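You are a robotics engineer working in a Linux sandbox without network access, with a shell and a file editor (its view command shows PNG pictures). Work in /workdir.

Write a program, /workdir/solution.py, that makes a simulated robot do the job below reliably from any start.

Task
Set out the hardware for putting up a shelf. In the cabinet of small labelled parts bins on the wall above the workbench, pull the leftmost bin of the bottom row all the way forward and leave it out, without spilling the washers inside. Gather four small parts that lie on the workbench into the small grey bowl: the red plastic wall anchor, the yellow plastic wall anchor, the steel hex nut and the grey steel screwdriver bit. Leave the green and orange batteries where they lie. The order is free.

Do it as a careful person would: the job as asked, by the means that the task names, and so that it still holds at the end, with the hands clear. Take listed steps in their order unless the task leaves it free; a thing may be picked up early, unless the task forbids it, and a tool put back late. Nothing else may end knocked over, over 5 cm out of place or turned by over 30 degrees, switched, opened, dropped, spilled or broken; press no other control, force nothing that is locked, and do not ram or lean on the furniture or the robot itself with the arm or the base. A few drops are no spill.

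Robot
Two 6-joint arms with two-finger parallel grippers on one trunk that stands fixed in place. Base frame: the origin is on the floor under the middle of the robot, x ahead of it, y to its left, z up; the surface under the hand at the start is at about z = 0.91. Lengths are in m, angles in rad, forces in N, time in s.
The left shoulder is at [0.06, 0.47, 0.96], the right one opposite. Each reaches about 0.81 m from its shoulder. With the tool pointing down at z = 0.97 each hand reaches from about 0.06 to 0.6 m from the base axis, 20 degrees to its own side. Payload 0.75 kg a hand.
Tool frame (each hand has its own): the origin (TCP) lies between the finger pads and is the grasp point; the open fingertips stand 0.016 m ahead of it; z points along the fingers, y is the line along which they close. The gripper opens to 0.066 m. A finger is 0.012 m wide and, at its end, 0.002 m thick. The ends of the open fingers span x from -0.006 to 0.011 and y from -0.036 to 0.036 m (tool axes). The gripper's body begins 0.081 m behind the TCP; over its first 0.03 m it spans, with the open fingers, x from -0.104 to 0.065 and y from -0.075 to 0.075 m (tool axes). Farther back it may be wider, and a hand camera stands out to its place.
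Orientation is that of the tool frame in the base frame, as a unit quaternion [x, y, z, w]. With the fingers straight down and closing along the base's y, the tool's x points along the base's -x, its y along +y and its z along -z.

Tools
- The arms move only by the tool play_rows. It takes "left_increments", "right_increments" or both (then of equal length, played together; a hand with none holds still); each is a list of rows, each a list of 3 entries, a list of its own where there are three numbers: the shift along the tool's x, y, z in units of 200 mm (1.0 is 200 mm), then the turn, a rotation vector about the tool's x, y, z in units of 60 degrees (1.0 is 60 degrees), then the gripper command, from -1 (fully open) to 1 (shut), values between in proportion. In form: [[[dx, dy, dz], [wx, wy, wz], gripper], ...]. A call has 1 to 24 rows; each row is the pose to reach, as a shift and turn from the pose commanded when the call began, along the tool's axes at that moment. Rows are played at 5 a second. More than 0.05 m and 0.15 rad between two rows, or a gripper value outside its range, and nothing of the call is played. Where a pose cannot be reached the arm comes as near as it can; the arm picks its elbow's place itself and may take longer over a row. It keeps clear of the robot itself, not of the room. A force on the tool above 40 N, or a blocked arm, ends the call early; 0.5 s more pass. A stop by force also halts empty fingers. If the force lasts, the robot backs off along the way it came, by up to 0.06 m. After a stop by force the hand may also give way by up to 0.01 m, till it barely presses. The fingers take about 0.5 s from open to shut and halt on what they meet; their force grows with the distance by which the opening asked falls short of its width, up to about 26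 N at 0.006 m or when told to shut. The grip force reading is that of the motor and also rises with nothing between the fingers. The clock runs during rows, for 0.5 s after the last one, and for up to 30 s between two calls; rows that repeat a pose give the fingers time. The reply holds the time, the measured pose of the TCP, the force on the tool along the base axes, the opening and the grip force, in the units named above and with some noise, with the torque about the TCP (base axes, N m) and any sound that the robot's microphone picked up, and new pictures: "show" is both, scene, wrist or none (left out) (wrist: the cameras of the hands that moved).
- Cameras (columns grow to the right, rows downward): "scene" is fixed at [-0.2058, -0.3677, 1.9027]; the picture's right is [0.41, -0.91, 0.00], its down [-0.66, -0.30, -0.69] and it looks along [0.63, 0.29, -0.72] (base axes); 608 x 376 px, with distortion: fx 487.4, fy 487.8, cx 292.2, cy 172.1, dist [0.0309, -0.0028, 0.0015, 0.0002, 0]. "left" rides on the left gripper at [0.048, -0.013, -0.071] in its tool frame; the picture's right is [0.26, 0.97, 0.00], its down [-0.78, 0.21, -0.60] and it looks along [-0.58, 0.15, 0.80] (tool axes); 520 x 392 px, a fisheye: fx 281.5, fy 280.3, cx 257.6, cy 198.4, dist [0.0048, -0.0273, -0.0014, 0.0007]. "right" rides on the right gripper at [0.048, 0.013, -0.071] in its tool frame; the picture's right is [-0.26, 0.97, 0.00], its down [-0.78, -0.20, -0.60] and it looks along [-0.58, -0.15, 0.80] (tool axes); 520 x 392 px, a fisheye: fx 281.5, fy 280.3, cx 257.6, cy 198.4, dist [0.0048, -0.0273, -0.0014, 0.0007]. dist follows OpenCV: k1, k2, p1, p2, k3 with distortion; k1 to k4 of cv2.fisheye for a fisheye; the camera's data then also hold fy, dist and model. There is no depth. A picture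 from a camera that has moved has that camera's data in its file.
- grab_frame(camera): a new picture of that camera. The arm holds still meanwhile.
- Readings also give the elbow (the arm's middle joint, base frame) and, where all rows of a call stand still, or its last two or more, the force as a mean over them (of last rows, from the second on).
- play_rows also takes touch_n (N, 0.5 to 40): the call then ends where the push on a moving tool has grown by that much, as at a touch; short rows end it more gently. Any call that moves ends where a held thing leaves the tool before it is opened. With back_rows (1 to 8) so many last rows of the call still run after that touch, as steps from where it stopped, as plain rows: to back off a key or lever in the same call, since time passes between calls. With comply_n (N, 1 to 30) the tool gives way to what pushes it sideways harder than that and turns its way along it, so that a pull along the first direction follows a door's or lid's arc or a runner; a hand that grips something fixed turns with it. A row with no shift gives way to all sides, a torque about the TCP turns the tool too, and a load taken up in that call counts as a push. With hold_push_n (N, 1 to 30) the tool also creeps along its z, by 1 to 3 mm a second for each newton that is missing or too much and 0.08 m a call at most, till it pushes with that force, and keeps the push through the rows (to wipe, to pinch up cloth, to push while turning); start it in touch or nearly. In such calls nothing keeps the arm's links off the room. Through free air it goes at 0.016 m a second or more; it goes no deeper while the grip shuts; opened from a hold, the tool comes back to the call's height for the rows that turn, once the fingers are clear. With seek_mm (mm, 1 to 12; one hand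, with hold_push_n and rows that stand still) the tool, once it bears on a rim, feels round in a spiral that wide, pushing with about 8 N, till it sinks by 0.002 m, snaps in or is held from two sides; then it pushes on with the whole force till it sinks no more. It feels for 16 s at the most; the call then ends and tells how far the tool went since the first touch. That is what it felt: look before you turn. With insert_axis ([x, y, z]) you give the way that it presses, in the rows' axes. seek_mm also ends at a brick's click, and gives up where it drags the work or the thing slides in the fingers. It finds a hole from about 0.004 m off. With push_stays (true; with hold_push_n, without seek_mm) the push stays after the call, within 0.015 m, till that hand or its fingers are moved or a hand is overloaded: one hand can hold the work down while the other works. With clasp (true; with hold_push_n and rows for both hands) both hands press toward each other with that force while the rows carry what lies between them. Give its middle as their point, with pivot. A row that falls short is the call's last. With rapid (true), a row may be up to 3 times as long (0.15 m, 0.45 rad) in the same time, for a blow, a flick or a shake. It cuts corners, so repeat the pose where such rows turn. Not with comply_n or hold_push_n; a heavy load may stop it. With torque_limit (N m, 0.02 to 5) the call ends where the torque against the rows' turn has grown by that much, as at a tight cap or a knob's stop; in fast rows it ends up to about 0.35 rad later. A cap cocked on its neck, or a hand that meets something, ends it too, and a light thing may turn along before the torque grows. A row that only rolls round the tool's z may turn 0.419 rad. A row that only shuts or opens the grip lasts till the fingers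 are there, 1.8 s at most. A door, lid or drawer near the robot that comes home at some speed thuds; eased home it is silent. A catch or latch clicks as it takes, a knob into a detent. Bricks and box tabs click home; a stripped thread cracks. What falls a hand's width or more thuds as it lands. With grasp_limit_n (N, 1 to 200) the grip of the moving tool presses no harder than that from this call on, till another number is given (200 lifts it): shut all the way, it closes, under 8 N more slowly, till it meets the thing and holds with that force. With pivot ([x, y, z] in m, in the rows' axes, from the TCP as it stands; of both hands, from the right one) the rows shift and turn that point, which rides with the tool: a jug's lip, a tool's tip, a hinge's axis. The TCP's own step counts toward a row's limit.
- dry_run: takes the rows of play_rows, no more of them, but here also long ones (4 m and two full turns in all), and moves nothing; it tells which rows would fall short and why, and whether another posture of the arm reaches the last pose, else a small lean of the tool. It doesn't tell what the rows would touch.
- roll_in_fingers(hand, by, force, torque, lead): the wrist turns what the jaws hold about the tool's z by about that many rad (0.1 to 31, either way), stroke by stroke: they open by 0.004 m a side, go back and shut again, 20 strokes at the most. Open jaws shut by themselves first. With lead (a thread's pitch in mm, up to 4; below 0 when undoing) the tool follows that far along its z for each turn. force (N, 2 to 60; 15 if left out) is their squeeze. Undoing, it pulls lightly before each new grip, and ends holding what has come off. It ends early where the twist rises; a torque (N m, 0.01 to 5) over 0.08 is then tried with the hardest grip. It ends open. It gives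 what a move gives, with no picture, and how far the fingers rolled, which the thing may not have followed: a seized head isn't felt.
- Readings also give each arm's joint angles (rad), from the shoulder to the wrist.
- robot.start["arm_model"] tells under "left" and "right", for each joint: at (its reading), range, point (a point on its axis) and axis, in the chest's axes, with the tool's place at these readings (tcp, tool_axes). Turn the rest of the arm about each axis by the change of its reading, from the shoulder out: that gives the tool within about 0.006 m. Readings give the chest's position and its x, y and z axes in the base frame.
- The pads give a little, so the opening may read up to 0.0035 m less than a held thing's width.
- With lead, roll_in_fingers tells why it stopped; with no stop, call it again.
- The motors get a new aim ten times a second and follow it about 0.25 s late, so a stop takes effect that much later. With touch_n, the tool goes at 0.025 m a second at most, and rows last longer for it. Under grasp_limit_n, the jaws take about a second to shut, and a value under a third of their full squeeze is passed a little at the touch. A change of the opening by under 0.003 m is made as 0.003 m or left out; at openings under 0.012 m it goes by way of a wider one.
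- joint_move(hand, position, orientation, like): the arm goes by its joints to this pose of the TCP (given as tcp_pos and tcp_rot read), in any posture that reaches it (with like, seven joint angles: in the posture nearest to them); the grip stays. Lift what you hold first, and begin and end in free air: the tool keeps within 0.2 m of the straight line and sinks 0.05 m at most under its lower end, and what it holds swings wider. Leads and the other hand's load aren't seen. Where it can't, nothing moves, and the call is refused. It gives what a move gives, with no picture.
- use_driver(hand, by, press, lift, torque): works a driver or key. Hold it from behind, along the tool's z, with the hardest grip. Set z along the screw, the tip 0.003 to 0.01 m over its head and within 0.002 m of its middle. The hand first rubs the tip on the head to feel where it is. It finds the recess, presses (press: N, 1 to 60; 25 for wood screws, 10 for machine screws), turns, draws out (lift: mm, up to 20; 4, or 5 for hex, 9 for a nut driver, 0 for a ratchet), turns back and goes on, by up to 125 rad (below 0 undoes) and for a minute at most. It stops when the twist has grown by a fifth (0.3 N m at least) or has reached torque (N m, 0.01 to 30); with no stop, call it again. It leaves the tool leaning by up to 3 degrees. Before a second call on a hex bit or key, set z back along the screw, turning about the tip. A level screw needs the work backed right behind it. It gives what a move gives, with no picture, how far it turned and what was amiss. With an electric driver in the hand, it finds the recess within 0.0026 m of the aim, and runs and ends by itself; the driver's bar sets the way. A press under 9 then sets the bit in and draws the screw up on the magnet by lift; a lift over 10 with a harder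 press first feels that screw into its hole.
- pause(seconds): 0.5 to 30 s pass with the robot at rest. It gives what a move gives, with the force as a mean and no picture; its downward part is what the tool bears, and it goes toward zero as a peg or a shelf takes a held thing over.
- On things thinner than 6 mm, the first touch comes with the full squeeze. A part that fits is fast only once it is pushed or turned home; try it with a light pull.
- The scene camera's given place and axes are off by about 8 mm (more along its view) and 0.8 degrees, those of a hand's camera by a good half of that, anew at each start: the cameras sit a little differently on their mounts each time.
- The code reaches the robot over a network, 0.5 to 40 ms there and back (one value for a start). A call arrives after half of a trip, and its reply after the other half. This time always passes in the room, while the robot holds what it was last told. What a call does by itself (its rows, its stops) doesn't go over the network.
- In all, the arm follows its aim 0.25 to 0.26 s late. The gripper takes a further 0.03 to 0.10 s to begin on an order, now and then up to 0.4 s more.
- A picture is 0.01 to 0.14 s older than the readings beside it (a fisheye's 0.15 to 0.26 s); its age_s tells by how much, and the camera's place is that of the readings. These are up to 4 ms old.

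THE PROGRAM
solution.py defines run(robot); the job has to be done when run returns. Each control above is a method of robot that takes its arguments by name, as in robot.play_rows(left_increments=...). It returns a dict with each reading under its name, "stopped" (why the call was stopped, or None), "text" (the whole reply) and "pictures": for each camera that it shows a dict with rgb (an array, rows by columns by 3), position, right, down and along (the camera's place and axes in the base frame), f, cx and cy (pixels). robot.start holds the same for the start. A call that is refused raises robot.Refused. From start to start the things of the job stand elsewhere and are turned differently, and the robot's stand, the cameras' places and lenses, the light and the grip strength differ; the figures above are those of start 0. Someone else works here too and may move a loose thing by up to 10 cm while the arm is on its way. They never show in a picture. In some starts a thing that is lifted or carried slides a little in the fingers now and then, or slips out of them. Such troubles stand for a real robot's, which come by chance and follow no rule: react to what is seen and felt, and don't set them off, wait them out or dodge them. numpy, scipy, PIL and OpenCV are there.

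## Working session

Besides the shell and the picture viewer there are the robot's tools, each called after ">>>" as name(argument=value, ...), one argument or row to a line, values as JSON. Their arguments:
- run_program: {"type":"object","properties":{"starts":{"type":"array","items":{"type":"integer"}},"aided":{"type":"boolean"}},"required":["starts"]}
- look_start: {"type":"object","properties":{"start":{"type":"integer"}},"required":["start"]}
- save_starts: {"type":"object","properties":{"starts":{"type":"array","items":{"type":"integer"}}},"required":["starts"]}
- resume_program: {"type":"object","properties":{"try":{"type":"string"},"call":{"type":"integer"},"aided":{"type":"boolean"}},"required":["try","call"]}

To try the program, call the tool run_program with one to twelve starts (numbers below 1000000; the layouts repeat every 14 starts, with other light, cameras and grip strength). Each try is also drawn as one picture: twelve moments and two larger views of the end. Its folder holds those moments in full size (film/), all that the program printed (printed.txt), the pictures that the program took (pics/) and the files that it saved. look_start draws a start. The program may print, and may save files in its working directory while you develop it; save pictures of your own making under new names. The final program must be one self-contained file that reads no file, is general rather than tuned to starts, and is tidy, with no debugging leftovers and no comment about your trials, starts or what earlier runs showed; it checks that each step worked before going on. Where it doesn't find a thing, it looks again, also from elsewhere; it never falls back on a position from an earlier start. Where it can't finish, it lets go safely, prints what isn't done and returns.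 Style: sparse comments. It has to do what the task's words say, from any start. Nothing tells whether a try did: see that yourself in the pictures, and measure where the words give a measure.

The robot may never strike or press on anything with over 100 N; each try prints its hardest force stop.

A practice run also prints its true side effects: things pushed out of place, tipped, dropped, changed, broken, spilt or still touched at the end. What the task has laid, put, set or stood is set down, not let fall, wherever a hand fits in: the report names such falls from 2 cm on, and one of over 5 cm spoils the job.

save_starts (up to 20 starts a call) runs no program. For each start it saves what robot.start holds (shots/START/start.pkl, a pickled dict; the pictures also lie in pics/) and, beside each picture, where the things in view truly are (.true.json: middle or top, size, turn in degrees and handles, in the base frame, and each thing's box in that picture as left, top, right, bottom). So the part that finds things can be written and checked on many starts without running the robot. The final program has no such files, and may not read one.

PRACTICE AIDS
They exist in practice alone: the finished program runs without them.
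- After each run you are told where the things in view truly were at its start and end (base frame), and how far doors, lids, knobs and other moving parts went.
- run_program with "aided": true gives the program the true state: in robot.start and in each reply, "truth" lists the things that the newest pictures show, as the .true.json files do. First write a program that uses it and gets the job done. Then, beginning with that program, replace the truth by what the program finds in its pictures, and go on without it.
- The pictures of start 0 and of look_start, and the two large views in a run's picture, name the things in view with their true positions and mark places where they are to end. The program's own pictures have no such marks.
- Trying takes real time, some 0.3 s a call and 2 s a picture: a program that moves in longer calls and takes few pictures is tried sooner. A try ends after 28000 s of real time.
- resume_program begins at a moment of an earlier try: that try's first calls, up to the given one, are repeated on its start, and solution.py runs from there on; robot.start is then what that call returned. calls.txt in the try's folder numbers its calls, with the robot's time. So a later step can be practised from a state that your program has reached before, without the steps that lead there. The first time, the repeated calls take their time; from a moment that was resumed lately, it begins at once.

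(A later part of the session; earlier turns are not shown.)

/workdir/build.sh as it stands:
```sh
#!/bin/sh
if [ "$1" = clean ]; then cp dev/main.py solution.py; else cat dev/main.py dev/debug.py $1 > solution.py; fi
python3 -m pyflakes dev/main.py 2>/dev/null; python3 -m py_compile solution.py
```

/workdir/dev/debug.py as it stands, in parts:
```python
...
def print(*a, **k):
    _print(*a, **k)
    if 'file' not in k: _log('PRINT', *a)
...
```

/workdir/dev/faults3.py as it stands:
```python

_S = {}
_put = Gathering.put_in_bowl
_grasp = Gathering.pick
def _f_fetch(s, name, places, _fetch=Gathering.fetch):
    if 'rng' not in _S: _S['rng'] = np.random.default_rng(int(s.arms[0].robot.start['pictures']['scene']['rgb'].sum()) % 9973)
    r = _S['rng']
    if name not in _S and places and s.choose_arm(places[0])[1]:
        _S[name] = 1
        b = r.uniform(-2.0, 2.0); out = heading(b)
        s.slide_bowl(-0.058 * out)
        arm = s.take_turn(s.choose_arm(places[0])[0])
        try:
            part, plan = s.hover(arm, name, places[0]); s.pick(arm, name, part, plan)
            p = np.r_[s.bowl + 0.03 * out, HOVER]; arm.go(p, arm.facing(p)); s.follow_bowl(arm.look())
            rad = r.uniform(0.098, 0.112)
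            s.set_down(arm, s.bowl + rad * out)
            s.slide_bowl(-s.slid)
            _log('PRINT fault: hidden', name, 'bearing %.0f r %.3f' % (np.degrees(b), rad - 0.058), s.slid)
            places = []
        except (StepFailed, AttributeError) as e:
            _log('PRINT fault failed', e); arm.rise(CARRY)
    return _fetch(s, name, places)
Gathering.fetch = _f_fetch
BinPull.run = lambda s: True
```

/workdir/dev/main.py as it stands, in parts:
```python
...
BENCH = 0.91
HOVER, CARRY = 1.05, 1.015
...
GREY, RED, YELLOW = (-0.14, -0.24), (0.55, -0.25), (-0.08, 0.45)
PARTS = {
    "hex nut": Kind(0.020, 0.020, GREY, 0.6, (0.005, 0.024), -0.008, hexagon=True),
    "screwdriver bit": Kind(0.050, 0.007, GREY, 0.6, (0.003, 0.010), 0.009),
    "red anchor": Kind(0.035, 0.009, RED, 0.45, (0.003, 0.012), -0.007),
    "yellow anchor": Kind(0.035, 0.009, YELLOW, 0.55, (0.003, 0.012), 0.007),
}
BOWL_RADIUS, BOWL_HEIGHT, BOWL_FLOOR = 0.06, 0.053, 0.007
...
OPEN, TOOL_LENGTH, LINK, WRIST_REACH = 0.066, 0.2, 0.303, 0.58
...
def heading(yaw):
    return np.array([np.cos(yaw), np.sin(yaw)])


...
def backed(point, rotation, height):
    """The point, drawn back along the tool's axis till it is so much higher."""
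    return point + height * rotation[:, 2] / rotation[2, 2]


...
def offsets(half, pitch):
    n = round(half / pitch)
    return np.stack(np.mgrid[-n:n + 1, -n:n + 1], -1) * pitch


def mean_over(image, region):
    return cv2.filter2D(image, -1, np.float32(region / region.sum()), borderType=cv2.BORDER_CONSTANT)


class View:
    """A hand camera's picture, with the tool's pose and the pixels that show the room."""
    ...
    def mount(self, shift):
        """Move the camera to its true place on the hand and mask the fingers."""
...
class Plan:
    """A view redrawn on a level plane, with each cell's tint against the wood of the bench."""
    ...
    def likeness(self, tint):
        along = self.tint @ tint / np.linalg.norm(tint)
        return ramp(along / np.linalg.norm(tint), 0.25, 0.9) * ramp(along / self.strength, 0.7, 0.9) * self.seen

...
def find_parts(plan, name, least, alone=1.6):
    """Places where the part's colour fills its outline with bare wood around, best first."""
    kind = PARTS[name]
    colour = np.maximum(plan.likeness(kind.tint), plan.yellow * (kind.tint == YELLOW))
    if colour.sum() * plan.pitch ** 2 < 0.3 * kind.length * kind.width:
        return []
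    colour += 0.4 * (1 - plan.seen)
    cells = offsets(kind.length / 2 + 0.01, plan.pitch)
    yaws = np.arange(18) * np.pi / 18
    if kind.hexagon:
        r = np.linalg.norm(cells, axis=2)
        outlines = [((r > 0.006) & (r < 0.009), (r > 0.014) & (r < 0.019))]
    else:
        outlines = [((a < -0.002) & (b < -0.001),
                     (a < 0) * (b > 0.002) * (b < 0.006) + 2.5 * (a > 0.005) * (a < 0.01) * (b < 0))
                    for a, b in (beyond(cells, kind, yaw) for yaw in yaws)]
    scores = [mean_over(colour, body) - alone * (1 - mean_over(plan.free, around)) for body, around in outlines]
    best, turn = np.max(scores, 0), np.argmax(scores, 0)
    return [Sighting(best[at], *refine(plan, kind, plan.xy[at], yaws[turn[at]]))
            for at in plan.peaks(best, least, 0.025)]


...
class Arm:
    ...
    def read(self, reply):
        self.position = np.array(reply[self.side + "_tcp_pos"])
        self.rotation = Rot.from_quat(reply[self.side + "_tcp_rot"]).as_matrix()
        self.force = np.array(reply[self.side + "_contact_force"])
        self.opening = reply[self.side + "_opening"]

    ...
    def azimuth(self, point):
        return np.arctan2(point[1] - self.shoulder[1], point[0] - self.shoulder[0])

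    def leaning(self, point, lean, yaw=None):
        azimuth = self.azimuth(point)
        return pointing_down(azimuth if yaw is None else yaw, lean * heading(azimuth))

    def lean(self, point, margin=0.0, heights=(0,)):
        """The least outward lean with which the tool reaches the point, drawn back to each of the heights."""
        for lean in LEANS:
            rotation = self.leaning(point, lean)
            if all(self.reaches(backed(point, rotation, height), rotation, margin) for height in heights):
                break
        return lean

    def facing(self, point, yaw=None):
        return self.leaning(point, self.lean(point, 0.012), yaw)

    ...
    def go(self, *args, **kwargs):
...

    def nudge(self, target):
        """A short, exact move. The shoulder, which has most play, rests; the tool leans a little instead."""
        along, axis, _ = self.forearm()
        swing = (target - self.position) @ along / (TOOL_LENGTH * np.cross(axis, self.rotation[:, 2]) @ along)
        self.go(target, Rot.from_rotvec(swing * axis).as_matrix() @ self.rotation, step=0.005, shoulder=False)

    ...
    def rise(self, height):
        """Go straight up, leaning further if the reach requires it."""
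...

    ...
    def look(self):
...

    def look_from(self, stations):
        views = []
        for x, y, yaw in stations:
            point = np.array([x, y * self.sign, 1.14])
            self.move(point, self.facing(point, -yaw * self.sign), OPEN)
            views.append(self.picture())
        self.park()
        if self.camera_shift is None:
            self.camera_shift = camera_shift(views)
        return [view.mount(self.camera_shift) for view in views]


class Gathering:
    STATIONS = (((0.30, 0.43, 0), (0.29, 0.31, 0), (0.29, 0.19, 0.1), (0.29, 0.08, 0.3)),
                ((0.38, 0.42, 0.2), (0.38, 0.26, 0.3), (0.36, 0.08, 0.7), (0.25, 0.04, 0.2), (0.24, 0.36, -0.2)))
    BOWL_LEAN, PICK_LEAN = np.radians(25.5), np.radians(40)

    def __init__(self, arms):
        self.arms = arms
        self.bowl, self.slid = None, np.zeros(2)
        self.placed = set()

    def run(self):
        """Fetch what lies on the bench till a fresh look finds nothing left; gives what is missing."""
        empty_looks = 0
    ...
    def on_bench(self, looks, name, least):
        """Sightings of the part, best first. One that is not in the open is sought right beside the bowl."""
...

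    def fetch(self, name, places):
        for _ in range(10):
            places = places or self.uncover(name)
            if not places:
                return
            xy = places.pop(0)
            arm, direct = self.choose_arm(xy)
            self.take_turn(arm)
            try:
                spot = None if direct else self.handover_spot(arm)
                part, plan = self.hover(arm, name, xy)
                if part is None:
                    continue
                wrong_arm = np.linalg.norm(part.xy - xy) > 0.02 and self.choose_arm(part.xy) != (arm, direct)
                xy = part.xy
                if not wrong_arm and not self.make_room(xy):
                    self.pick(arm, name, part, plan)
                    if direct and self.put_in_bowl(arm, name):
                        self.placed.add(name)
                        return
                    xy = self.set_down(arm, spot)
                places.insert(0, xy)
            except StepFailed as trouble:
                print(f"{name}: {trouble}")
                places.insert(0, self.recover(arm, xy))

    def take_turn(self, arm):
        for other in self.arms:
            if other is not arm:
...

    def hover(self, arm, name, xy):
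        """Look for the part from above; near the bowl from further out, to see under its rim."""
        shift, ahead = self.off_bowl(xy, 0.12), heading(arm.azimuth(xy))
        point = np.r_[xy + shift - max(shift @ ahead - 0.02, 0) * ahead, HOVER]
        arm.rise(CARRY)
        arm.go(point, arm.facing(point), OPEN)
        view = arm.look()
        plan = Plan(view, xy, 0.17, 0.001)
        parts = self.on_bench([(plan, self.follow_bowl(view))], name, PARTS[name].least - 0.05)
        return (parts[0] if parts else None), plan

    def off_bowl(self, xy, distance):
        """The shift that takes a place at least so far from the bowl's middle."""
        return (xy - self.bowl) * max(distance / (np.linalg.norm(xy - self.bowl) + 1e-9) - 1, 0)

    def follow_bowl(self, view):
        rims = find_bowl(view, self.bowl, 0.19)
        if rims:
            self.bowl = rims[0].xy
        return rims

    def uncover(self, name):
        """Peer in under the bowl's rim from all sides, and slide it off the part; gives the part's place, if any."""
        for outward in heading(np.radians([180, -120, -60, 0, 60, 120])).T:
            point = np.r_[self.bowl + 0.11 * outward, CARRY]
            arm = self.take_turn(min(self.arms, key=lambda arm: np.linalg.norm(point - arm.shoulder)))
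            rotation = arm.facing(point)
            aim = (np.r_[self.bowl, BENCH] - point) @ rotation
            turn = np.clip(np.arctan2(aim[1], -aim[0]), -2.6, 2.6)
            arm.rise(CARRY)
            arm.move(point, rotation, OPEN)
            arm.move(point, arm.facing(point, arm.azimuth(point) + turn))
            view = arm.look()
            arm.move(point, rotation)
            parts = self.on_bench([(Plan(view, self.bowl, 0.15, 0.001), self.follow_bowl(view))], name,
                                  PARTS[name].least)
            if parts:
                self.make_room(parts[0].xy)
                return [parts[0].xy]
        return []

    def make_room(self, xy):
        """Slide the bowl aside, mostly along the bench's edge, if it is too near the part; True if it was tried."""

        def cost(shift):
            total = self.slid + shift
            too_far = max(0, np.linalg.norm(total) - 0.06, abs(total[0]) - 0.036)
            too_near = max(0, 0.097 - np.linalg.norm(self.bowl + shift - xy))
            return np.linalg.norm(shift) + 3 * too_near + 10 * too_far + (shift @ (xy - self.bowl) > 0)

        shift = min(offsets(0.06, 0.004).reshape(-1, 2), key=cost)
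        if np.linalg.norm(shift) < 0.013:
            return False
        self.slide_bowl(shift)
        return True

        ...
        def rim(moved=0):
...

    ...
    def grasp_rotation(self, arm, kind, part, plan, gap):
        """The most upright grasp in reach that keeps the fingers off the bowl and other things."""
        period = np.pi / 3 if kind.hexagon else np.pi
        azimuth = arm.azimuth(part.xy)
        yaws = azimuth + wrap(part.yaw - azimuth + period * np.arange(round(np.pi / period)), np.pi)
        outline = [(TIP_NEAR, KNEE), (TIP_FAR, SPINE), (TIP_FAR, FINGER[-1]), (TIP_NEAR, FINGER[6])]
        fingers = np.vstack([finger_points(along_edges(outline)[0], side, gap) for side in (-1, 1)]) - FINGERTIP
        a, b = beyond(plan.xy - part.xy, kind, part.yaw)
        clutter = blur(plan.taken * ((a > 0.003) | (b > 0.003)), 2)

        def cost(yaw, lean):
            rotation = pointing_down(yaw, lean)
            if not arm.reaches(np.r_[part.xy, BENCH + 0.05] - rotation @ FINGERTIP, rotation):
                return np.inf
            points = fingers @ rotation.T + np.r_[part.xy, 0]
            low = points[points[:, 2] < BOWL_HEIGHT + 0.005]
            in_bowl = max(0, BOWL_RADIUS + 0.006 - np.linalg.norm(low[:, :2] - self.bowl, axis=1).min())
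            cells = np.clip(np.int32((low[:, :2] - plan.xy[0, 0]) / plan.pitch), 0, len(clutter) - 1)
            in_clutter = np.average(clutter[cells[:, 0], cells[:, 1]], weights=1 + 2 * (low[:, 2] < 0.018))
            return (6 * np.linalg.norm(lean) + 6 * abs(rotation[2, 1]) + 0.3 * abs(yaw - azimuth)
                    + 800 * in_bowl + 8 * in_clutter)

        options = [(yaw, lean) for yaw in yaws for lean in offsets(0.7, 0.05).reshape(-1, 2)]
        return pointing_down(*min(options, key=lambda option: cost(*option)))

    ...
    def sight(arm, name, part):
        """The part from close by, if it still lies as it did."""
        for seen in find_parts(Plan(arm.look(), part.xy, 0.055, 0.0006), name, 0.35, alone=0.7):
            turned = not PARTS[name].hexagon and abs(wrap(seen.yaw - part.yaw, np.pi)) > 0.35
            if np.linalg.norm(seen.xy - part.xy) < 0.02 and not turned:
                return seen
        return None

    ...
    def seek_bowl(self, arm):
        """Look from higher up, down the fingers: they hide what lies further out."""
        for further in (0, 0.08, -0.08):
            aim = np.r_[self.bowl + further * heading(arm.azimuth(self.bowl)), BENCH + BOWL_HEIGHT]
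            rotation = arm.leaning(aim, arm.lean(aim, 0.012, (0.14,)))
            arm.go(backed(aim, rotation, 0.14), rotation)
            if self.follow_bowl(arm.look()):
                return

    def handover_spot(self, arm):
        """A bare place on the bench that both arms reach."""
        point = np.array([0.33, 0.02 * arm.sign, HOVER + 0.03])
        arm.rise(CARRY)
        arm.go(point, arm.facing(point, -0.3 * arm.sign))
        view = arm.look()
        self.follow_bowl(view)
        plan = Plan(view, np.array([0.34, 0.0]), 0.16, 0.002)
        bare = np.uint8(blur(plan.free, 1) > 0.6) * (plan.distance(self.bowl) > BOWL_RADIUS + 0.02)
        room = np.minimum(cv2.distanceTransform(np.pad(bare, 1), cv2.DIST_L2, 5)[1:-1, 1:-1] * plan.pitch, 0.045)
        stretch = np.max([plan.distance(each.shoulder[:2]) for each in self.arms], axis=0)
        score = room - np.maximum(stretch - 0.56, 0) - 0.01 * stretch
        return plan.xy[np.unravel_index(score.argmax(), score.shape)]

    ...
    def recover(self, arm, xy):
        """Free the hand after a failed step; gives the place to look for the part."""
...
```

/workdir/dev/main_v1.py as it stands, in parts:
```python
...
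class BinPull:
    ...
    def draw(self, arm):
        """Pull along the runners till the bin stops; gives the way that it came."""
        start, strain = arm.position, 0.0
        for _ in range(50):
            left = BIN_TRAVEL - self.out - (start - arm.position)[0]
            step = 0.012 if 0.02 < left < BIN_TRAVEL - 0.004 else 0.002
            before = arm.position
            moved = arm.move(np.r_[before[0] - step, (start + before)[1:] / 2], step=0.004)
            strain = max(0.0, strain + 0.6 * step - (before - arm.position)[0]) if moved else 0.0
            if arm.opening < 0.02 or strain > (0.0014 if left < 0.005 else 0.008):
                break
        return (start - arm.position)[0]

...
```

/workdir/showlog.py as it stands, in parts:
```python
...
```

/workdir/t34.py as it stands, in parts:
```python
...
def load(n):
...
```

View /workdir/v/a.png

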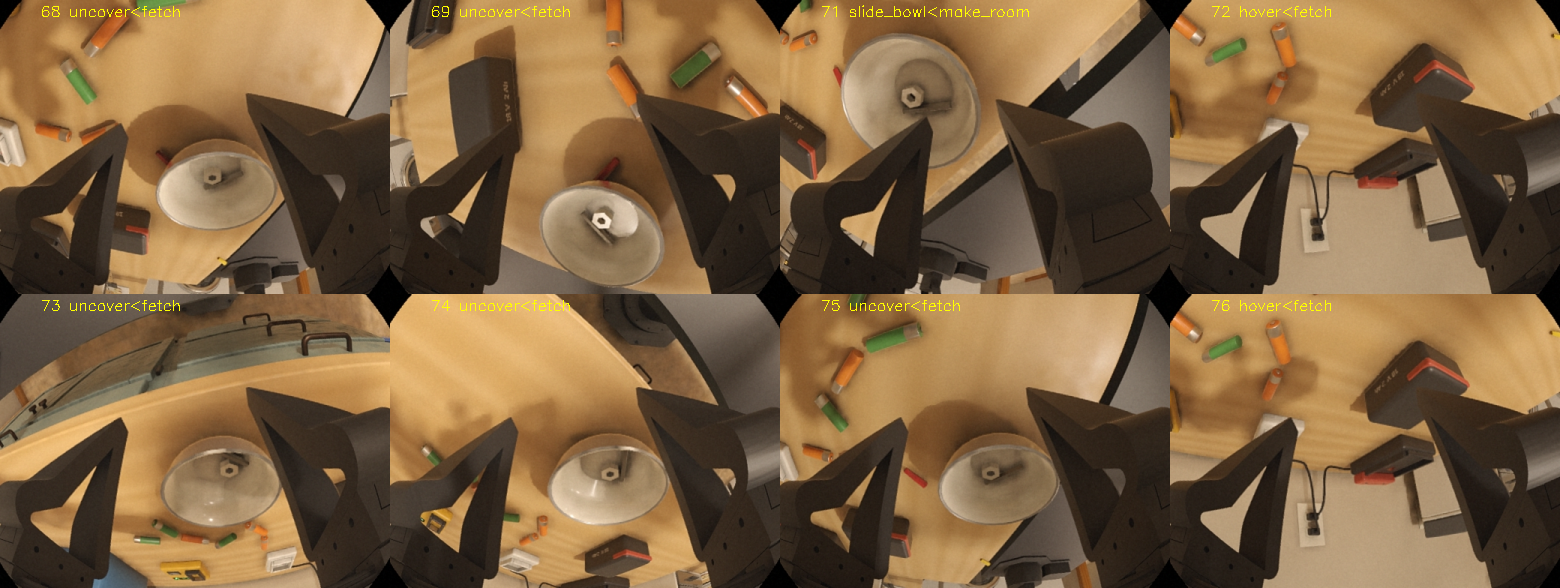

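```bash
cd /workdir; python3 - <<'EOF'
s=open('dev/main.py').read()
def rep(old,new):
    global s
    assert s.count(old)==1,(s.count(old),old)
    s=s.replace(old,new)
def cut(a,b): return s[s.index(a):s.index(b,s.index(a))]
rep(cut('    def uncover(','    def make_room('),'')
rep(cut('    def fetch(','            arm, direct ='),'''    def fetch(self, name, places):
        """Try the places, then those all round the bowl: a fallen part may hide under its rim."""
        bearings = list(self.BEARINGS)
        while (places or bearings) and self.tries[name] < 10:
            xy = places.pop(0) if places else self.bowl + BOWL_RADIUS * heading(bearings.pop(0))
''')
rep('''                places.insert(0, self.recover(arm, xy))
''','''                places.insert(0, self.recover(arm, xy))
                bearings = list(self.BEARINGS)
            self.tries[name] += 1
''')
rep('''    BOWL_LEAN, PICK_LEAN = np.radians(25.5), np.radians(40)
''','''    BEARINGS = np.radians([180, -120, -60, 0, 60, 120])
    BOWL_LEAN, PICK_LEAN = np.radians(25.5), np.radians(40)
''')
rep('''        self.placed = set()
''','''        self.placed, self.tries = set(), dict.fromkeys(PARTS, 0)
''')
rep(cut('    def hover(','    def follow_bowl('),'''    def hover(self, arm, name, xy):
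        arm.rise(CARRY)
        if np.linalg.norm(xy - self.bowl) > 0.1:
            view = arm.look_down_at(np.r_[xy, BENCH], OPEN)
        else:
            view = self.look_under_rim(arm, np.arctan2(*(xy - self.bowl)[::-1]))
        plan = Plan(view, xy, 0.17, 0.001)
        parts = self.on_bench([(plan, self.follow_bowl(view))], name, PARTS[name].least - 0.05)
        return (parts[0] if parts else None), plan

    def look_under_rim(self, arm, bearing):
        """Roll the hand till the bowl shows between the fingers, and back, clear of the wrist's stops."""
        point = np.r_[self.bowl + 0.11 * heading(bearing), CARRY]
        rotation = arm.facing(point)
        aim = (np.r_[self.bowl, BENCH] - point) @ rotation
        roll = np.clip(np.arctan2(aim[1], -aim[0]), -2.6, 2.6)
        arm.go(point, rotation, OPEN)
        arm.go(point, arm.facing(point, arm.azimuth(point) + roll))
        view = arm.look()
        arm.go(point, rotation)
        return view

''')
rep(cut('        """Look from higher up, down the fingers','    def handover_spot'),'''        """Look from higher up and at several distances: the fingers hide what lies further out."""
        for further in (0, 0.08, -0.08):
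            aim = np.r_[self.bowl + further * heading(arm.azimuth(self.bowl)), BENCH + BOWL_HEIGHT]
            if self.follow_bowl(arm.look_down_at(aim)):
                return

''')
rep('''    def look_from(self, stations):''','''    def look_down_at(self, aim, width=None):
        height = HOVER - BENCH
        rotation = self.leaning(aim, self.lean(aim, 0.012, (height,)))
        self.go(backed(aim, rotation, height), rotation, width)
        return self.look()

    def look_from(self, stations):''')
rep('''        self.go(target, Rot.from_rotvec(swing * axis).as_matrix() @ self.rotation, step=0.005, shoulder=False)''',
'''        rotation = Rot.from_rotvec(np.clip(swing, -0.15, 0.15) * axis).as_matrix() @ self.rotation
        self.go(target, rotation, step=0.005, shoulder=False)''')
rep('''        options = [(yaw, lean) for yaw in yaws for lean in offsets(0.7, 0.05).reshape(-1, 2)]
''','''        most = arm.lean(np.r_[part.xy, BENCH + 0.07]) + 0.45
        leans = [lean for lean in offsets(0.7, 0.05).reshape(-1, 2) if np.linalg.norm(lean) < most]
        options = [(yaw, lean) for yaw in yaws for lean in leans]
''')
rep("if np.linalg.norm(seen.xy - part.xy) < 0.02 and not turned:","if np.linalg.norm(seen.xy - part.xy) < 0.025 and not turned:")
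rep('''        outlines = [((r > 0.006) & (r < 0.009), (r > 0.014) & (r < 0.019))]
    else:
        outlines = [((a < -0.002) & (b < -0.001),
                     (a < 0) * (b > 0.002) * (b < 0.006) + 2.5 * (a > 0.005) * (a < 0.01) * (b < 0))
                    for a, b in (beyond(cells, kind, yaw) for yaw in yaws)]
    scores = [mean_over(colour, body) - alone * (1 - mean_over(plan.free, around)) for body, around in outlines]
''','''        around = (r > 0.014) & (r < 0.019)
        scores = [mean_over(colour, (r > 0.006) & (r < 0.009)) - alone * (1 - mean_over(plan.free, around))]
    else:
        scores = []
        for a, b in (beyond(cells, kind, yaw) for yaw in yaws):
            sides, ends = (a < 0) & (b > 0.002) & (b < 0.006), (a > 0.005) & (a < 0.01) & (b < 0)
            # Colour that runs on past the ends belongs to an edge or a cord.
            scores.append(mean_over(colour, (a < -0.002) & (b < -0.001)) - 0.6 * mean_over(own, ends)
                          - alone * (1 - mean_over(plan.free, sides + 2.5 * ends)))
''')
rep('''    colour = np.maximum(plan.likeness(kind.tint), plan.yellow * (kind.tint == YELLOW))
    if colour.sum() * plan.pitch ** 2 < 0.3 * kind.length * kind.width:
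        return []
    colour += 0.4 * (1 - plan.seen)
''','''    own = np.maximum(plan.likeness(kind.tint), plan.yellow * (kind.tint == YELLOW))
    if own.sum() * plan.pitch ** 2 < 0.3 * kind.length * kind.width:
        return []
    colour = own + 0.4 * (1 - plan.seen)
''')
open('dev/main.py','w').write(s)
EOF
./build.sh
cat > t36.py <<'EOF'
import sys,pickle,cv2,glob,numpy as np
sys.path.insert(0,'dev')
import main as N, main_v4 as O
from multiprocessing import Pool
def job(f):
    L=pickle.load(open(f,'rb')); out=[]
    sh={l['cam']:l['shift'] for l in L if l['shift'] is not None}
    for i,l in enumerate(L[:8]):
        if not l['tag'].startswith('look_from') or l['cam'] not in sh: continue
        v=N.View(l['pic'],*l['pose']).mount(sh[l['cam']]); p=N.Plan(v,v.position+[0.12,0,0],0.26,0.00125)
        for name in ('screwdriver bit','red anchor','yellow anchor'):
            new=N.find_parts(p,name,0.2)
            for o in O.find_parts(p,name,0.42):
                m=[n.score for n in new if np.linalg.norm(n.xy-o.xy)<0.03]
                out.append((f,i,name,o.score,max(m+[0.2]),o.xy))
    return out
cv2.setNumThreads(1)
with Pool(2) as P: R=sum(P.map(job,sorted(glob.glob('runs/01[1258]*/log.pkl')+glob.glob('runs/02[14]*/log.pkl')),1),[])
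pickle.dump(R,open('/tmp/R.pkl','wb'))
for name in ('screwdriver bit','red anchor','yellow anchor'):
    T,F,B=[],[],[]
    for f in sorted({r[0] for r in R}):
        rs=[r for r in R if r[0]==f and r[2]==name]
        if not rs: print('none',f,name); continue
        b=max(rs,key=lambda r:r[3]); B.append((b[3],max(r[4] for r in rs if np.linalg.norm(r[5]-b[5])<0.04)))
        for r in rs: (T if np.linalg.norm(r[5]-b[5])<0.04 else F).append(r)
    B=np.array(B); print(name,'best old/new lowest',np.sort(B[:,0])[:4].round(2),np.sort(B[:,1])[:4].round(2))
    print('  false old',np.sort([r[3] for r in F])[::-1][:10].round(2),len(F)); print('  false new',[(round(float(r[4]),2),r[0][5:18],r[5].round(2).tolist()) for r in sorted(F,key=lambda r:-r[4])[:6]])
EOF
OMP_NUM_THREADS=1 timeout 570 python3 t36.py
```

```text
screwdriver bit best old/new lowest [0.77 0.89 0.91 0.94] [0.77 0.89 0.91 0.94]
  false old [0.85 0.72 0.72 0.61 0.61 0.61 0.61 0.6  0.6  0.6 ] 128
  false new [(0.85, '015_start1005', [0.27, -0.15]), (0.72, '012_start123/', [0.28, -0.16]), (0.72, '015_start1005', [0.3, -0.21]), (0.51, '018_start1009', [0.24, -0.2]), (0.48, '024_start6/lo', [0.42, -0.08]), (0.46, '024_start13/l', [0.44, 0.37])]
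red anchor best old/new lowest [0.75 0.77 0.8  0.88] [0.75 0.77 0.8  0.88]
  false old [0.78 0.68 0.57] 3
  false new [(0.78, '018_start1004', [0.42, 0.12]), (0.68, '021_start2007', [0.29, 0.06]), (0.57, '012_start122/', [0.37, 0.13])]
yellow anchor best old/new lowest [0.92 0.92 0.95 0.96] [0.92 0.92 0.95 0.96]
  false old [0.99 0.99 0.95 0.93 0.45 0.45 0.45 0.45 0.44 0.44] 14
  false new [(0.99, '018_start1004', [0.31, 0.28]), (0.99, '015_start1004', [0.31, 0.28]), (0.95, '021_start2007', [0.43, 0.22]), (0.93, '012_start122/', [0.31, 0.28]), (0.45, '011_start111/', [0.63, -0.36]), (0.45, '015_start132/', [0.64, -0.35])]
```

```bash
cd /workdir; python3 - <<'EOF'
s=open('dev/faults3.py').read()
s=s.replace("        b = r.uniform(-2.0, 2.0); out = heading(b)\n","""        for _ in range(50):
            b = r.uniform(-2.3, 2.3); out = heading(b)
            if np.linalg.norm(s.bowl - 0.058 * out - places[0]) > 0.11: break
""").replace("r.uniform(0.098, 0.112)","r.uniform(0.094, 0.11)")
open('dev/faults3.py','w').write(s)
EOF
./build.sh dev/faults3.py
```

```text
(no output)
```

>>> run_program(
  starts=[6,9,3],
)

```text
start 6: the program ran to its end; ended at 667 s after 457 calls; force stops 0; side effects: none; picture: runs/025_start6/film.png
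truly, at the start (base frame, m): grommets drawer middle [0.826, -0.574, 1.146], slid to 0.0 (shut 0.0, open 0.09); wall anchor middle [0.402, 0.01, 0.914], turned -105.0 degrees; small bowl middle [0.364, -0.116, 0.937], turned -83.0 degrees; wall anchor middle [0.382, 0.101, 0.914], turned 137.0 degrees; hex nut middle [0.378, -0.43, 0.914], turned -85.0 degrees; driver bit middle [0.393, -0.218, 0.914], turned -99.0 degrees; dehydrator dial middle [0.528, 0.48, 1.12], turned to 0.0 degrees (shut 0.0, open 120.0); left bracket screw head middle [0.38, -0.75, 0.97], turned to 0.0 degrees (shut 0.0, open 360.0); AA battery middle [0.508, -0.331, 0.917], turned -16.0 degrees; top drying tray middle [0.642, 0.58, 1.029], slid to 0.0 (shut 0.0, open 0.2); empty can middle [0.635, -0.52, 0.975], turned -110.0 degrees; empty can middle [0.635, -0.61, 0.975], turned 30.0 degrees; middle drying tray middle [0.642, 0.58, 0.967], slid to 0.0 (shut 0.0, open 0.2); food dehydrator middle [0.685, 0.58, 1.01], turned -90.0 degrees; bottom drying tray middle [0.642, 0.58, 0.905], slid to 0.0 (shut 0.0, open 0.2); AA battery middle [0.543, -0.192, 0.917], turned 43.0 degrees
truly, at the end (base frame, m): grommets drawer middle [0.826, -0.574, 1.146], slid to 0.0 (shut 0.0, open 0.09); wall anchor middle [0.367, -0.131, 0.921], turned -50.0 degrees; small bowl middle [0.362, -0.122, 0.937], turned -76.0 degrees; wall anchor middle [0.355, -0.12, 0.926], turned -52.0 degrees; hex nut middle [0.367, -0.109, 0.921], turned 25.0 degrees; driver bit middle [0.348, -0.108, 0.92], turned -44.0 degrees; dehydrator dial middle [0.528, 0.48, 1.12], turned to 0.0 degrees (shut 0.0, open 120.0); left bracket screw head middle [0.38, -0.75, 0.97], turned to 0.0 degrees (shut 0.0, open 360.0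); AA battery middle [0.471, -0.28, 0.917], turned -66.0 degrees; empty can middle [0.635, -0.52, 0.975], turned -110.0 degrees; top drying tray middle [0.642, 0.58, 1.029], slid to 0.0 (shut 0.0, open 0.2); middle bracket screw head middle [0.38, -0.81, 0.97], turned to 0.0 degrees (shut 0.0, open 360.0); empty can middle [0.635, -0.61, 0.975], turned 30.0 degrees; middle drying tray middle [0.642, 0.58, 0.967], slid to 0.0 (shut 0.0, open 0.2); food dehydrator middle [0.685, 0.58, 1.01], turned -90.0 degrees; bottom drying tray middle [0.642, 0.58, 0.905], slid to 0.0 (shut 0.0, open 0.2)
truly, parts that move: grommets drawer slides from 0 (shut) to 90 (open) mm: 0 at the start, 0 to 0 on the way, 0 at the end; dehydrator dial turns from 0 (shut) to 120 (open) degrees: 0 at the start, 0 to 0 on the way, 0 at the end; left bracket screw head turns from 0 (shut) to 360 (open) degrees: 0 at the start, 0 to 0 on the way, 0 at the end; top drying tray slides from 0 (shut) to 200 (open) mm: 0 at the start, 0 to 0 on the way, 0 at the end; middle drying tray slides from 0 (shut) to 200 (open) mm: 0 at the start, 0 to 0 on the way, 0 at the end; bottom drying tray slides from 0 (shut) to 200 (open) mm: 0 at the start, 0 to 0 on the way, 0 at the end; test key slides from 0 (shut) to 2 (open) mm: -0 at the start, -0 to -0 on the way, -0 at the end; middle bracket screw head turns from 0 (shut) to 360 (open) degrees: 0 at the start, 0 to 0 on the way, 0 at the end
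Done: the four parts are in the bowl and the bin is out.

start 9: the program ran to its end; ended at 1176 s after 672 calls; force stops 0; side effects: none; picture: runs/025_start9/film.png
truly, at the start (base frame, m): grommets drawer middle [0.826, -0.474, 1.146], slid to 0.0 (shut 0.0, open 0.09); wall anchor middle [0.279, 0.046, 0.914], turned -48.0 degrees; small bowl middle [0.386, -0.022, 0.937], turned -22.0 degrees; wall anchor middle [0.273, 0.236, 0.914], turned 48.0 degrees; hex nut middle [0.281, -0.345, 0.914], turned 122.0 degrees; driver bit middle [0.429, -0.267, 0.914], turned 53.0 degrees; dehydrator dial middle [0.528, 0.58, 1.12], turned to 0.0 degrees (shut 0.0, open 120.0); middle bracket screw head middle [0.38, -0.71, 0.97], turned to 0.0 degrees (shut 0.0, open 360.0); empty can middle [0.635, -0.51, 0.975], turned 30.0 degrees; empty can middle [0.635, -0.42, 0.975], turned -110.0 degrees; AA battery middle [0.508, -0.231, 0.917], turned -16.0 degrees; AA battery middle [0.471, -0.18, 0.917], turned -66.0 degrees; top drying tray middle [0.642, 0.68, 1.029], slid to 0.0 (shut 0.0, open 0.2); recycling crate middle [0.68, -0.51, 0.97], turned -90.0 degrees; middle drying tray middle [0.642, 0.68, 0.967], slid to 0.0 (shut 0.0, open 0.2)
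truly, at the end (base frame, m): grommets drawer middle [0.826, -0.474, 1.146], slid to 0.0 (shut 0.0, open 0.09); wall anchor middle [0.383, -0.01, 0.921], turned 160.0 degrees; small bowl middle [0.373, -0.003, 0.937], turned -6.0 degrees; wall anchor middle [0.37, 0.01, 0.921], turned 171.0 degrees; hex nut middle [0.352, -0.001, 0.921], turned 84.0 degrees; driver bit middle [0.378, 0.003, 0.92], turned 161.0 degrees; dehydrator dial middle [0.528, 0.58, 1.12], turned to 0.0 degrees (shut 0.0, open 120.0); middle bracket screw head middle [0.38, -0.71, 0.97], turned to 0.0 degrees (shut 0.0, open 360.0); right bracket screw head middle [0.38, -0.77, 0.954], turned to 0.0 degrees (shut 0.0, open 360.0); empty can middle [0.635, -0.51, 0.975], turned 30.0 degrees; empty can middle [0.635, -0.42, 0.975], turned -110.0 degrees; AA battery middle [0.508, -0.231, 0.917], turned -16.0 degrees; AA battery middle [0.471, -0.18, 0.917], turned -66.0 degrees; top drying tray middle [0.642, 0.68, 1.029], slid to 0.0 (shut 0.0, open 0.2); recycling crate middle [0.68, -0.51, 0.97], turned -90.0 degrees; middle drying tray middle [0.642, 0.68, 0.967], slid to 0.0 (shut 0.0, open 0.2)
truly, parts that move: grommets drawer slides from 0 (shut) to 90 (open) mm: 0 at the start, 0 to 0 on the way, 0 at the end; dehydrator dial turns from 0 (shut) to 120 (open) degrees: 0 at the start, 0 to 0 on the way, 0 at the end; middle bracket screw head turns from 0 (shut) to 360 (open) degrees: 0 at the start, 0 to 0 on the way, 0 at the end; top drying tray slides from 0 (shut) to 200 (open) mm: 0 at the start, 0 to 0 on the way, 0 at the end; middle drying tray slides from 0 (shut) to 200 (open) mm: 0 at the start, 0 to 0 on the way, 0 at the end; test key slides from 0 (shut) to 2 (open)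 mm: -0 at the start, -0 to -0 on the way, -0 at the end; workbench top drawer slides from 0 (shut) to 420 (open) mm: 0 at the start, 0 to 0 on the way, 0 at the end; left bracket screw head turns from 0 (shut) to 360 (open) degrees: 0 at the start, 0 to 0 on the way, 0 at the end
hex nut: the grasp missed
Done: the four parts are in the bowl and the bin is out.

start 3: the program ran to its end; ended at 844 s after 475 calls; force stops 0; side effects: grey bowl was pushed out of place; picture: runs/025_start3/film.png
truly, at the start (base frame, m): grommets drawer middle [0.826, -0.424, 1.146], slid to 0.0 (shut 0.0, open 0.09); wall anchor middle [0.465, 0.106, 0.914], turned 135.0 degrees; small bowl middle [0.396, -0.022, 0.937], turned -1.0 degrees; wall anchor middle [0.445, 0.338, 0.914], turned 23.0 degrees; hex nut middle [0.379, -0.237, 0.914], turned 32.0 degrees; driver bit middle [0.274, -0.028, 0.914], turned 159.0 degrees; dehydrator dial middle [0.528, 0.63, 1.12], turned to 0.0 degrees (shut 0.0, open 120.0); middle bracket screw head middle [0.38, -0.66, 0.97], turned to 0.0 degrees (shut 0.0, open 360.0); empty can middle [0.635, -0.46, 0.975], turned 30.0 degrees; empty can middle [0.635, -0.37, 0.975], turned -110.0 degrees; spare drill battery middle [0.495, 0.18, 0.934], turned -85.0 degrees; AA battery middle [0.508, -0.181, 0.917], turned -16.0 degrees; recycling crate middle [0.68, -0.46, 0.97], turned -90.0 degrees; top drying tray middle [0.642, 0.73, 1.029], slid to 0.0 (shut 0.0, open 0.2)
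truly, at the end (base frame, m): grommets drawer middle [0.826, -0.424, 1.146], slid to 0.0 (shut 0.0, open 0.09); small bowl middle [0.467, 0.005, 0.94], turned 2.0 degrees; wall anchor middle [0.513, -0.004, 0.914], turned 117.0 degrees; hex nut middle [0.46, 0.001, 0.924], turned -27.0 degrees; dehydrator dial middle [0.528, 0.63, 1.12], turned to 0.0 degrees (shut 0.0, open 120.0); middle bracket screw head middle [0.38, -0.66, 0.97], turned to 0.0 degrees (shut 0.0, open 360.0); right bracket screw head middle [0.38, -0.72, 0.954], turned to 0.0 degrees (shut 0.0, open 360.0); empty can middle [0.635, -0.46, 0.975], turned 30.0 degrees; empty can middle [0.635, -0.37, 0.975], turned -110.0 degrees; spare drill battery middle [0.495, 0.18, 0.934], turned -85.0 degrees; AA battery middle [0.508, -0.181, 0.917], turned -16.0 degrees; recycling crate middle [0.68, -0.46, 0.97], turned -90.0 degrees; top drying tray middle [0.642, 0.73, 1.029], slid to 0.0 (shut 0.0, open 0.2); AA battery middle [0.471, -0.13, 0.917], turned -66.0 degrees
truly, parts that move: grommets drawer slides from 0 (shut) to 90 (open) mm: 0 at the start, 0 to 0 on the way, 0 at the end; dehydrator dial turns from 0 (shut) to 120 (open) degrees: 0 at the start, 0 to 0 on the way, 0 at the end; middle bracket screw head turns from 0 (shut) to 360 (open) degrees: 0 at the start, 0 to 0 on the way, 0 at the end; top drying tray slides from 0 (shut) to 200 (open) mm: 0 at the start, 0 to 0 on the way, 0 at the end; test key slides from 0 (shut) to 2 (open) mm: -0 at the start, -0 to -0 on the way, -0 at the end; left bracket screw head turns from 0 (shut) to 360 (open) degrees: 0 at the start, 0 to 0 on the way, 0 at the end; workbench top drawer slides from 0 (shut) to 420 (open) mm: 0 at the start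, 0 to 0 on the way, 0 at the end; left bracket screw slides from 0 (shut) to 16 (open) mm: 0 at the start, 0 to 0 on the way, 0 at the end
Not done: the screwdriver bit is not known to be in the bowl.
Not done: the red anchor is not known to be in the bowl.
Not done: the yellow anchor is not known to be in the bowl.
```

```bash
cd /workdir; for s in 6 9; do grep "PRINT\|STOP" runs/025_start$s/log.txt | cut -c1-120; done; grep -v "fit_edges" runs/025_start3/log.txt | grep  "PIC\|PRINT\|find_\|STOP\|SHORT" | awk '/PIC/{printf "\n%s %s", $3, $4; next} {gsub(/ +/," "); printf " |%s", substr($0,1,75)}' | grep -v look_from | cut -c1-190 | head -90
```

```text
PRINT fault: hidden hex nut bearing -61 r 0.048 [-0.002  -0.0011]
PRINT fault: hidden screwdriver bit bearing 16 r 0.045 [-0.0054  0.0048]
PRINT fault: hidden red anchor bearing 115 r 0.049 [ 0.009 -0.004]
PRINT Done: the four parts are in the bowl and the bin is out.
PRINT fault: hidden hex nut bearing 38 r 0.049 [ 0.0023 -0.009 ]
PRINT fault: hidden screwdriver bit bearing -44 r 0.052 [-0.0053 -0.0027]
PRINT fault: hidden red anchor bearing 25 r 0.041 [-0.0039 -0.0013]
PRINT fault: hidden yellow anchor bearing -62 r 0.050 [0.0019 0.0006]
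PRINT hex nut: the grasp missed
PRINT Done: the four parts are in the bowl and the bin is out.

8 slide_bowl<_f_fetch | find_bowl 0.70 [398.5 -11.6]
9 slide_bowl<_f_fetch | find_bowl 0.72 [355. 16.5]
10 look_down_at<hover | find_parts hex nut 1.00 [ 386. -233.9] 5
11 sight<pick | find_parts hex nut 1.00 [ 383.4 -232.9] 5
12 sight<pick | find_parts hex nut 0.98 [ 382.2 -232.1] 6
13 sight<pick | find_parts hex nut 0.90 [ 381.6 -231.3] -6
14 _f_fetch<run | find_bowl 0.65 [358.5 10.3]
15 slide_bowl<_f_fetch | find_bowl 0.70 [418.7 49.8]
16 slide_bowl<_f_fetch | find_bowl 0.56 [487.3 24.5] |PRINT fault: hidden hex nut bearing -26 r 0.043 [0.025 0.0028]
17 look_under_rim<hover | find_bowl 0.56 [473.5 18.9] | find_parts hex nut 0.67 [440.1 -34.1] 22
18 look_under_rim<hover | find_parts hex nut 0.94 [452.2 -29.3] 29
19 slide_bowl<make_room | find_bowl 0.53 [497.7 11.6]
20 slide_bowl<make_room | find_bowl 0.46 [497. 48.9]
21 handover_spot<fetch
22 look_under_rim<hover | find_bowl 0.60 [503.2 65.9] | find_parts hex nut 1.00 [453.3 -32.1] -29
23 sight<pick | find_parts hex nut 1.00 [451.7 -34.4] 28
24 sight<pick | find_parts hex nut 1.00 [451. -33.9] 29
25 sight<pick | find_parts hex nut 0.91 [450.9 -34.1] -30
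26 look_down_at<hover | find_bowl 0.32 [467.6 51.5] | find_parts hex nut 1.00 [326.4 -7.6] 25
27 sight<pick | find_parts hex nut 1.00 [331.8 -3.7] 24
28 sight<pick | find_parts hex nut 0.99 [334. -4.4] 25
29 sight<pick | find_parts hex nut 0.92 [336.3 -4.9] -29
30 put_in_bowl<fetch | find_bowl 0.53 [491.6 58.8]
31 put_in_bowl<fetch | find_bowl 0.66 [492.1 59.3]
32 put_in_bowl<fetch | find_bowl 0.53 [494.5 60.5]
33 slide_bowl<put_bowl_back | find_bowl 0.42 [493. 47.7]
34 slide_bowl<put_bowl_back | find_bowl 0.42 [466.8 6.9]
35 slide_bowl<_f_fetch | find_bowl 0.43 [465.6 6.9]
36 slide_bowl<_f_fetch | find_bowl 0.43 [428.6 -44.2]
37 look_down_at<hover | find_bowl 0.28 [433.4 -20.6] | find_parts screwdriver bit 0.84 [276.2 -18.5] 71
38 sight<pick | find_parts screwdriver bit 0.93 [275.2 -21. ] 71; 0.49 [253.3 -49.4] 42; 0
39 sight<pick | find_parts screwdriver bit 0.87 [274.3 -21.8] 71; 0.48 [242.8 -49.1] 61; 0
40 sight<pick | find_parts screwdriver bit 0.90 [273.7 -22.8] 71; 0.58 [251.3 -43.8] -84; 
41 _f_fetch<run | find_bowl 0.51 [439.6 -36.4]
42 slide_bowl<_f_fetch | find_bowl 0.47 [426.3 -37.4]
43 slide_bowl<_f_fetch |PRINT fault: hidden screwdriver bit bearing 47 r 0.038 [0. 0.]
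44 look_under_rim<hover | find_bowl 0.72 [459. 17.9]
45 look_under_rim<hover
46 look_under_rim<hover
47 look_under_rim<hover | find_bowl 0.58 [462.1 18. ]
48 look_under_rim<hover
49 look_under_rim<hover
50 slide_bowl<_f_fetch | find_bowl 0.49 [469.7 5.9]
51 slide_bowl<_f_fetch | find_bowl 0.46 [439.6 -39.2]
52 look_down_at<hover | find_bowl 0.33 [435.2 -35.7] | find_parts red anchor 0.97 [452.7 106.6] 48
53 sight<pick | find_parts red anchor 0.93 [457.7 107.4] 45
54 sight<pick | find_parts red anchor 0.81 [459.1 107.3] 46
55 sight<pick | find_parts red anchor 0.72 [460.5 108. ] 47
56 _f_fetch<run | find_bowl 0.56 [436.7 -32.7]
57 slide_bowl<_f_fetch | find_bowl 0.52 [444. -33.2]
58 slide_bowl<_f_fetch |PRINT fault: hidden red anchor bearing 61 r 0.039 [0. 0.]
59 look_under_rim<hover | find_bowl 0.70 [462.9 14.8]
60 look_under_rim<hover
61 look_under_rim<hover
62 look_under_rim<hover | find_bowl 0.58 [471.9 13.9]
63 look_under_rim<hover
64 look_under_rim<hover
65 slide_bowl<_f_fetch | find_bowl 0.74 [468.4 17.7]
66 slide_bowl<_f_fetch | find_bowl 0.70 [406.3 30.7]
67 look_down_at<hover | find_parts yellow anchor 0.99 [436.6 329.6] -71
68 sight<pick | find_parts yellow anchor 1.00 [440.4 334.7] -68
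69 sight<pick | find_parts yellow anchor 0.97 [441.5 337.5] -67
70 sight<pick | find_parts yellow anchor 0.82 [442.1 341. ] -67
71 _f_fetch<run | find_bowl 0.55 [409.2 20.6]
72 slide_bowl<_f_fetch | find_bowl 0.72 [401.5 30.2]
73 slide_bowl<_f_fetch |PRINT fault: hidden yellow anchor bearing -8 r 0.040 [0. 0.]
74 look_under_rim<hover | find_bowl 0.54 [452. 5.5]
75 look_under_rim<hover
76 look_under_rim<hover
77 look_under_rim<hover
78 look_under_rim<hover
79 look_under_rim<hover
```

```bash
cd /workdir; python3 showlog.py 025_start3 4 0.75 14 15 43 44 46 47 48 49 61 62 76 77
```

```text
(no output)
```

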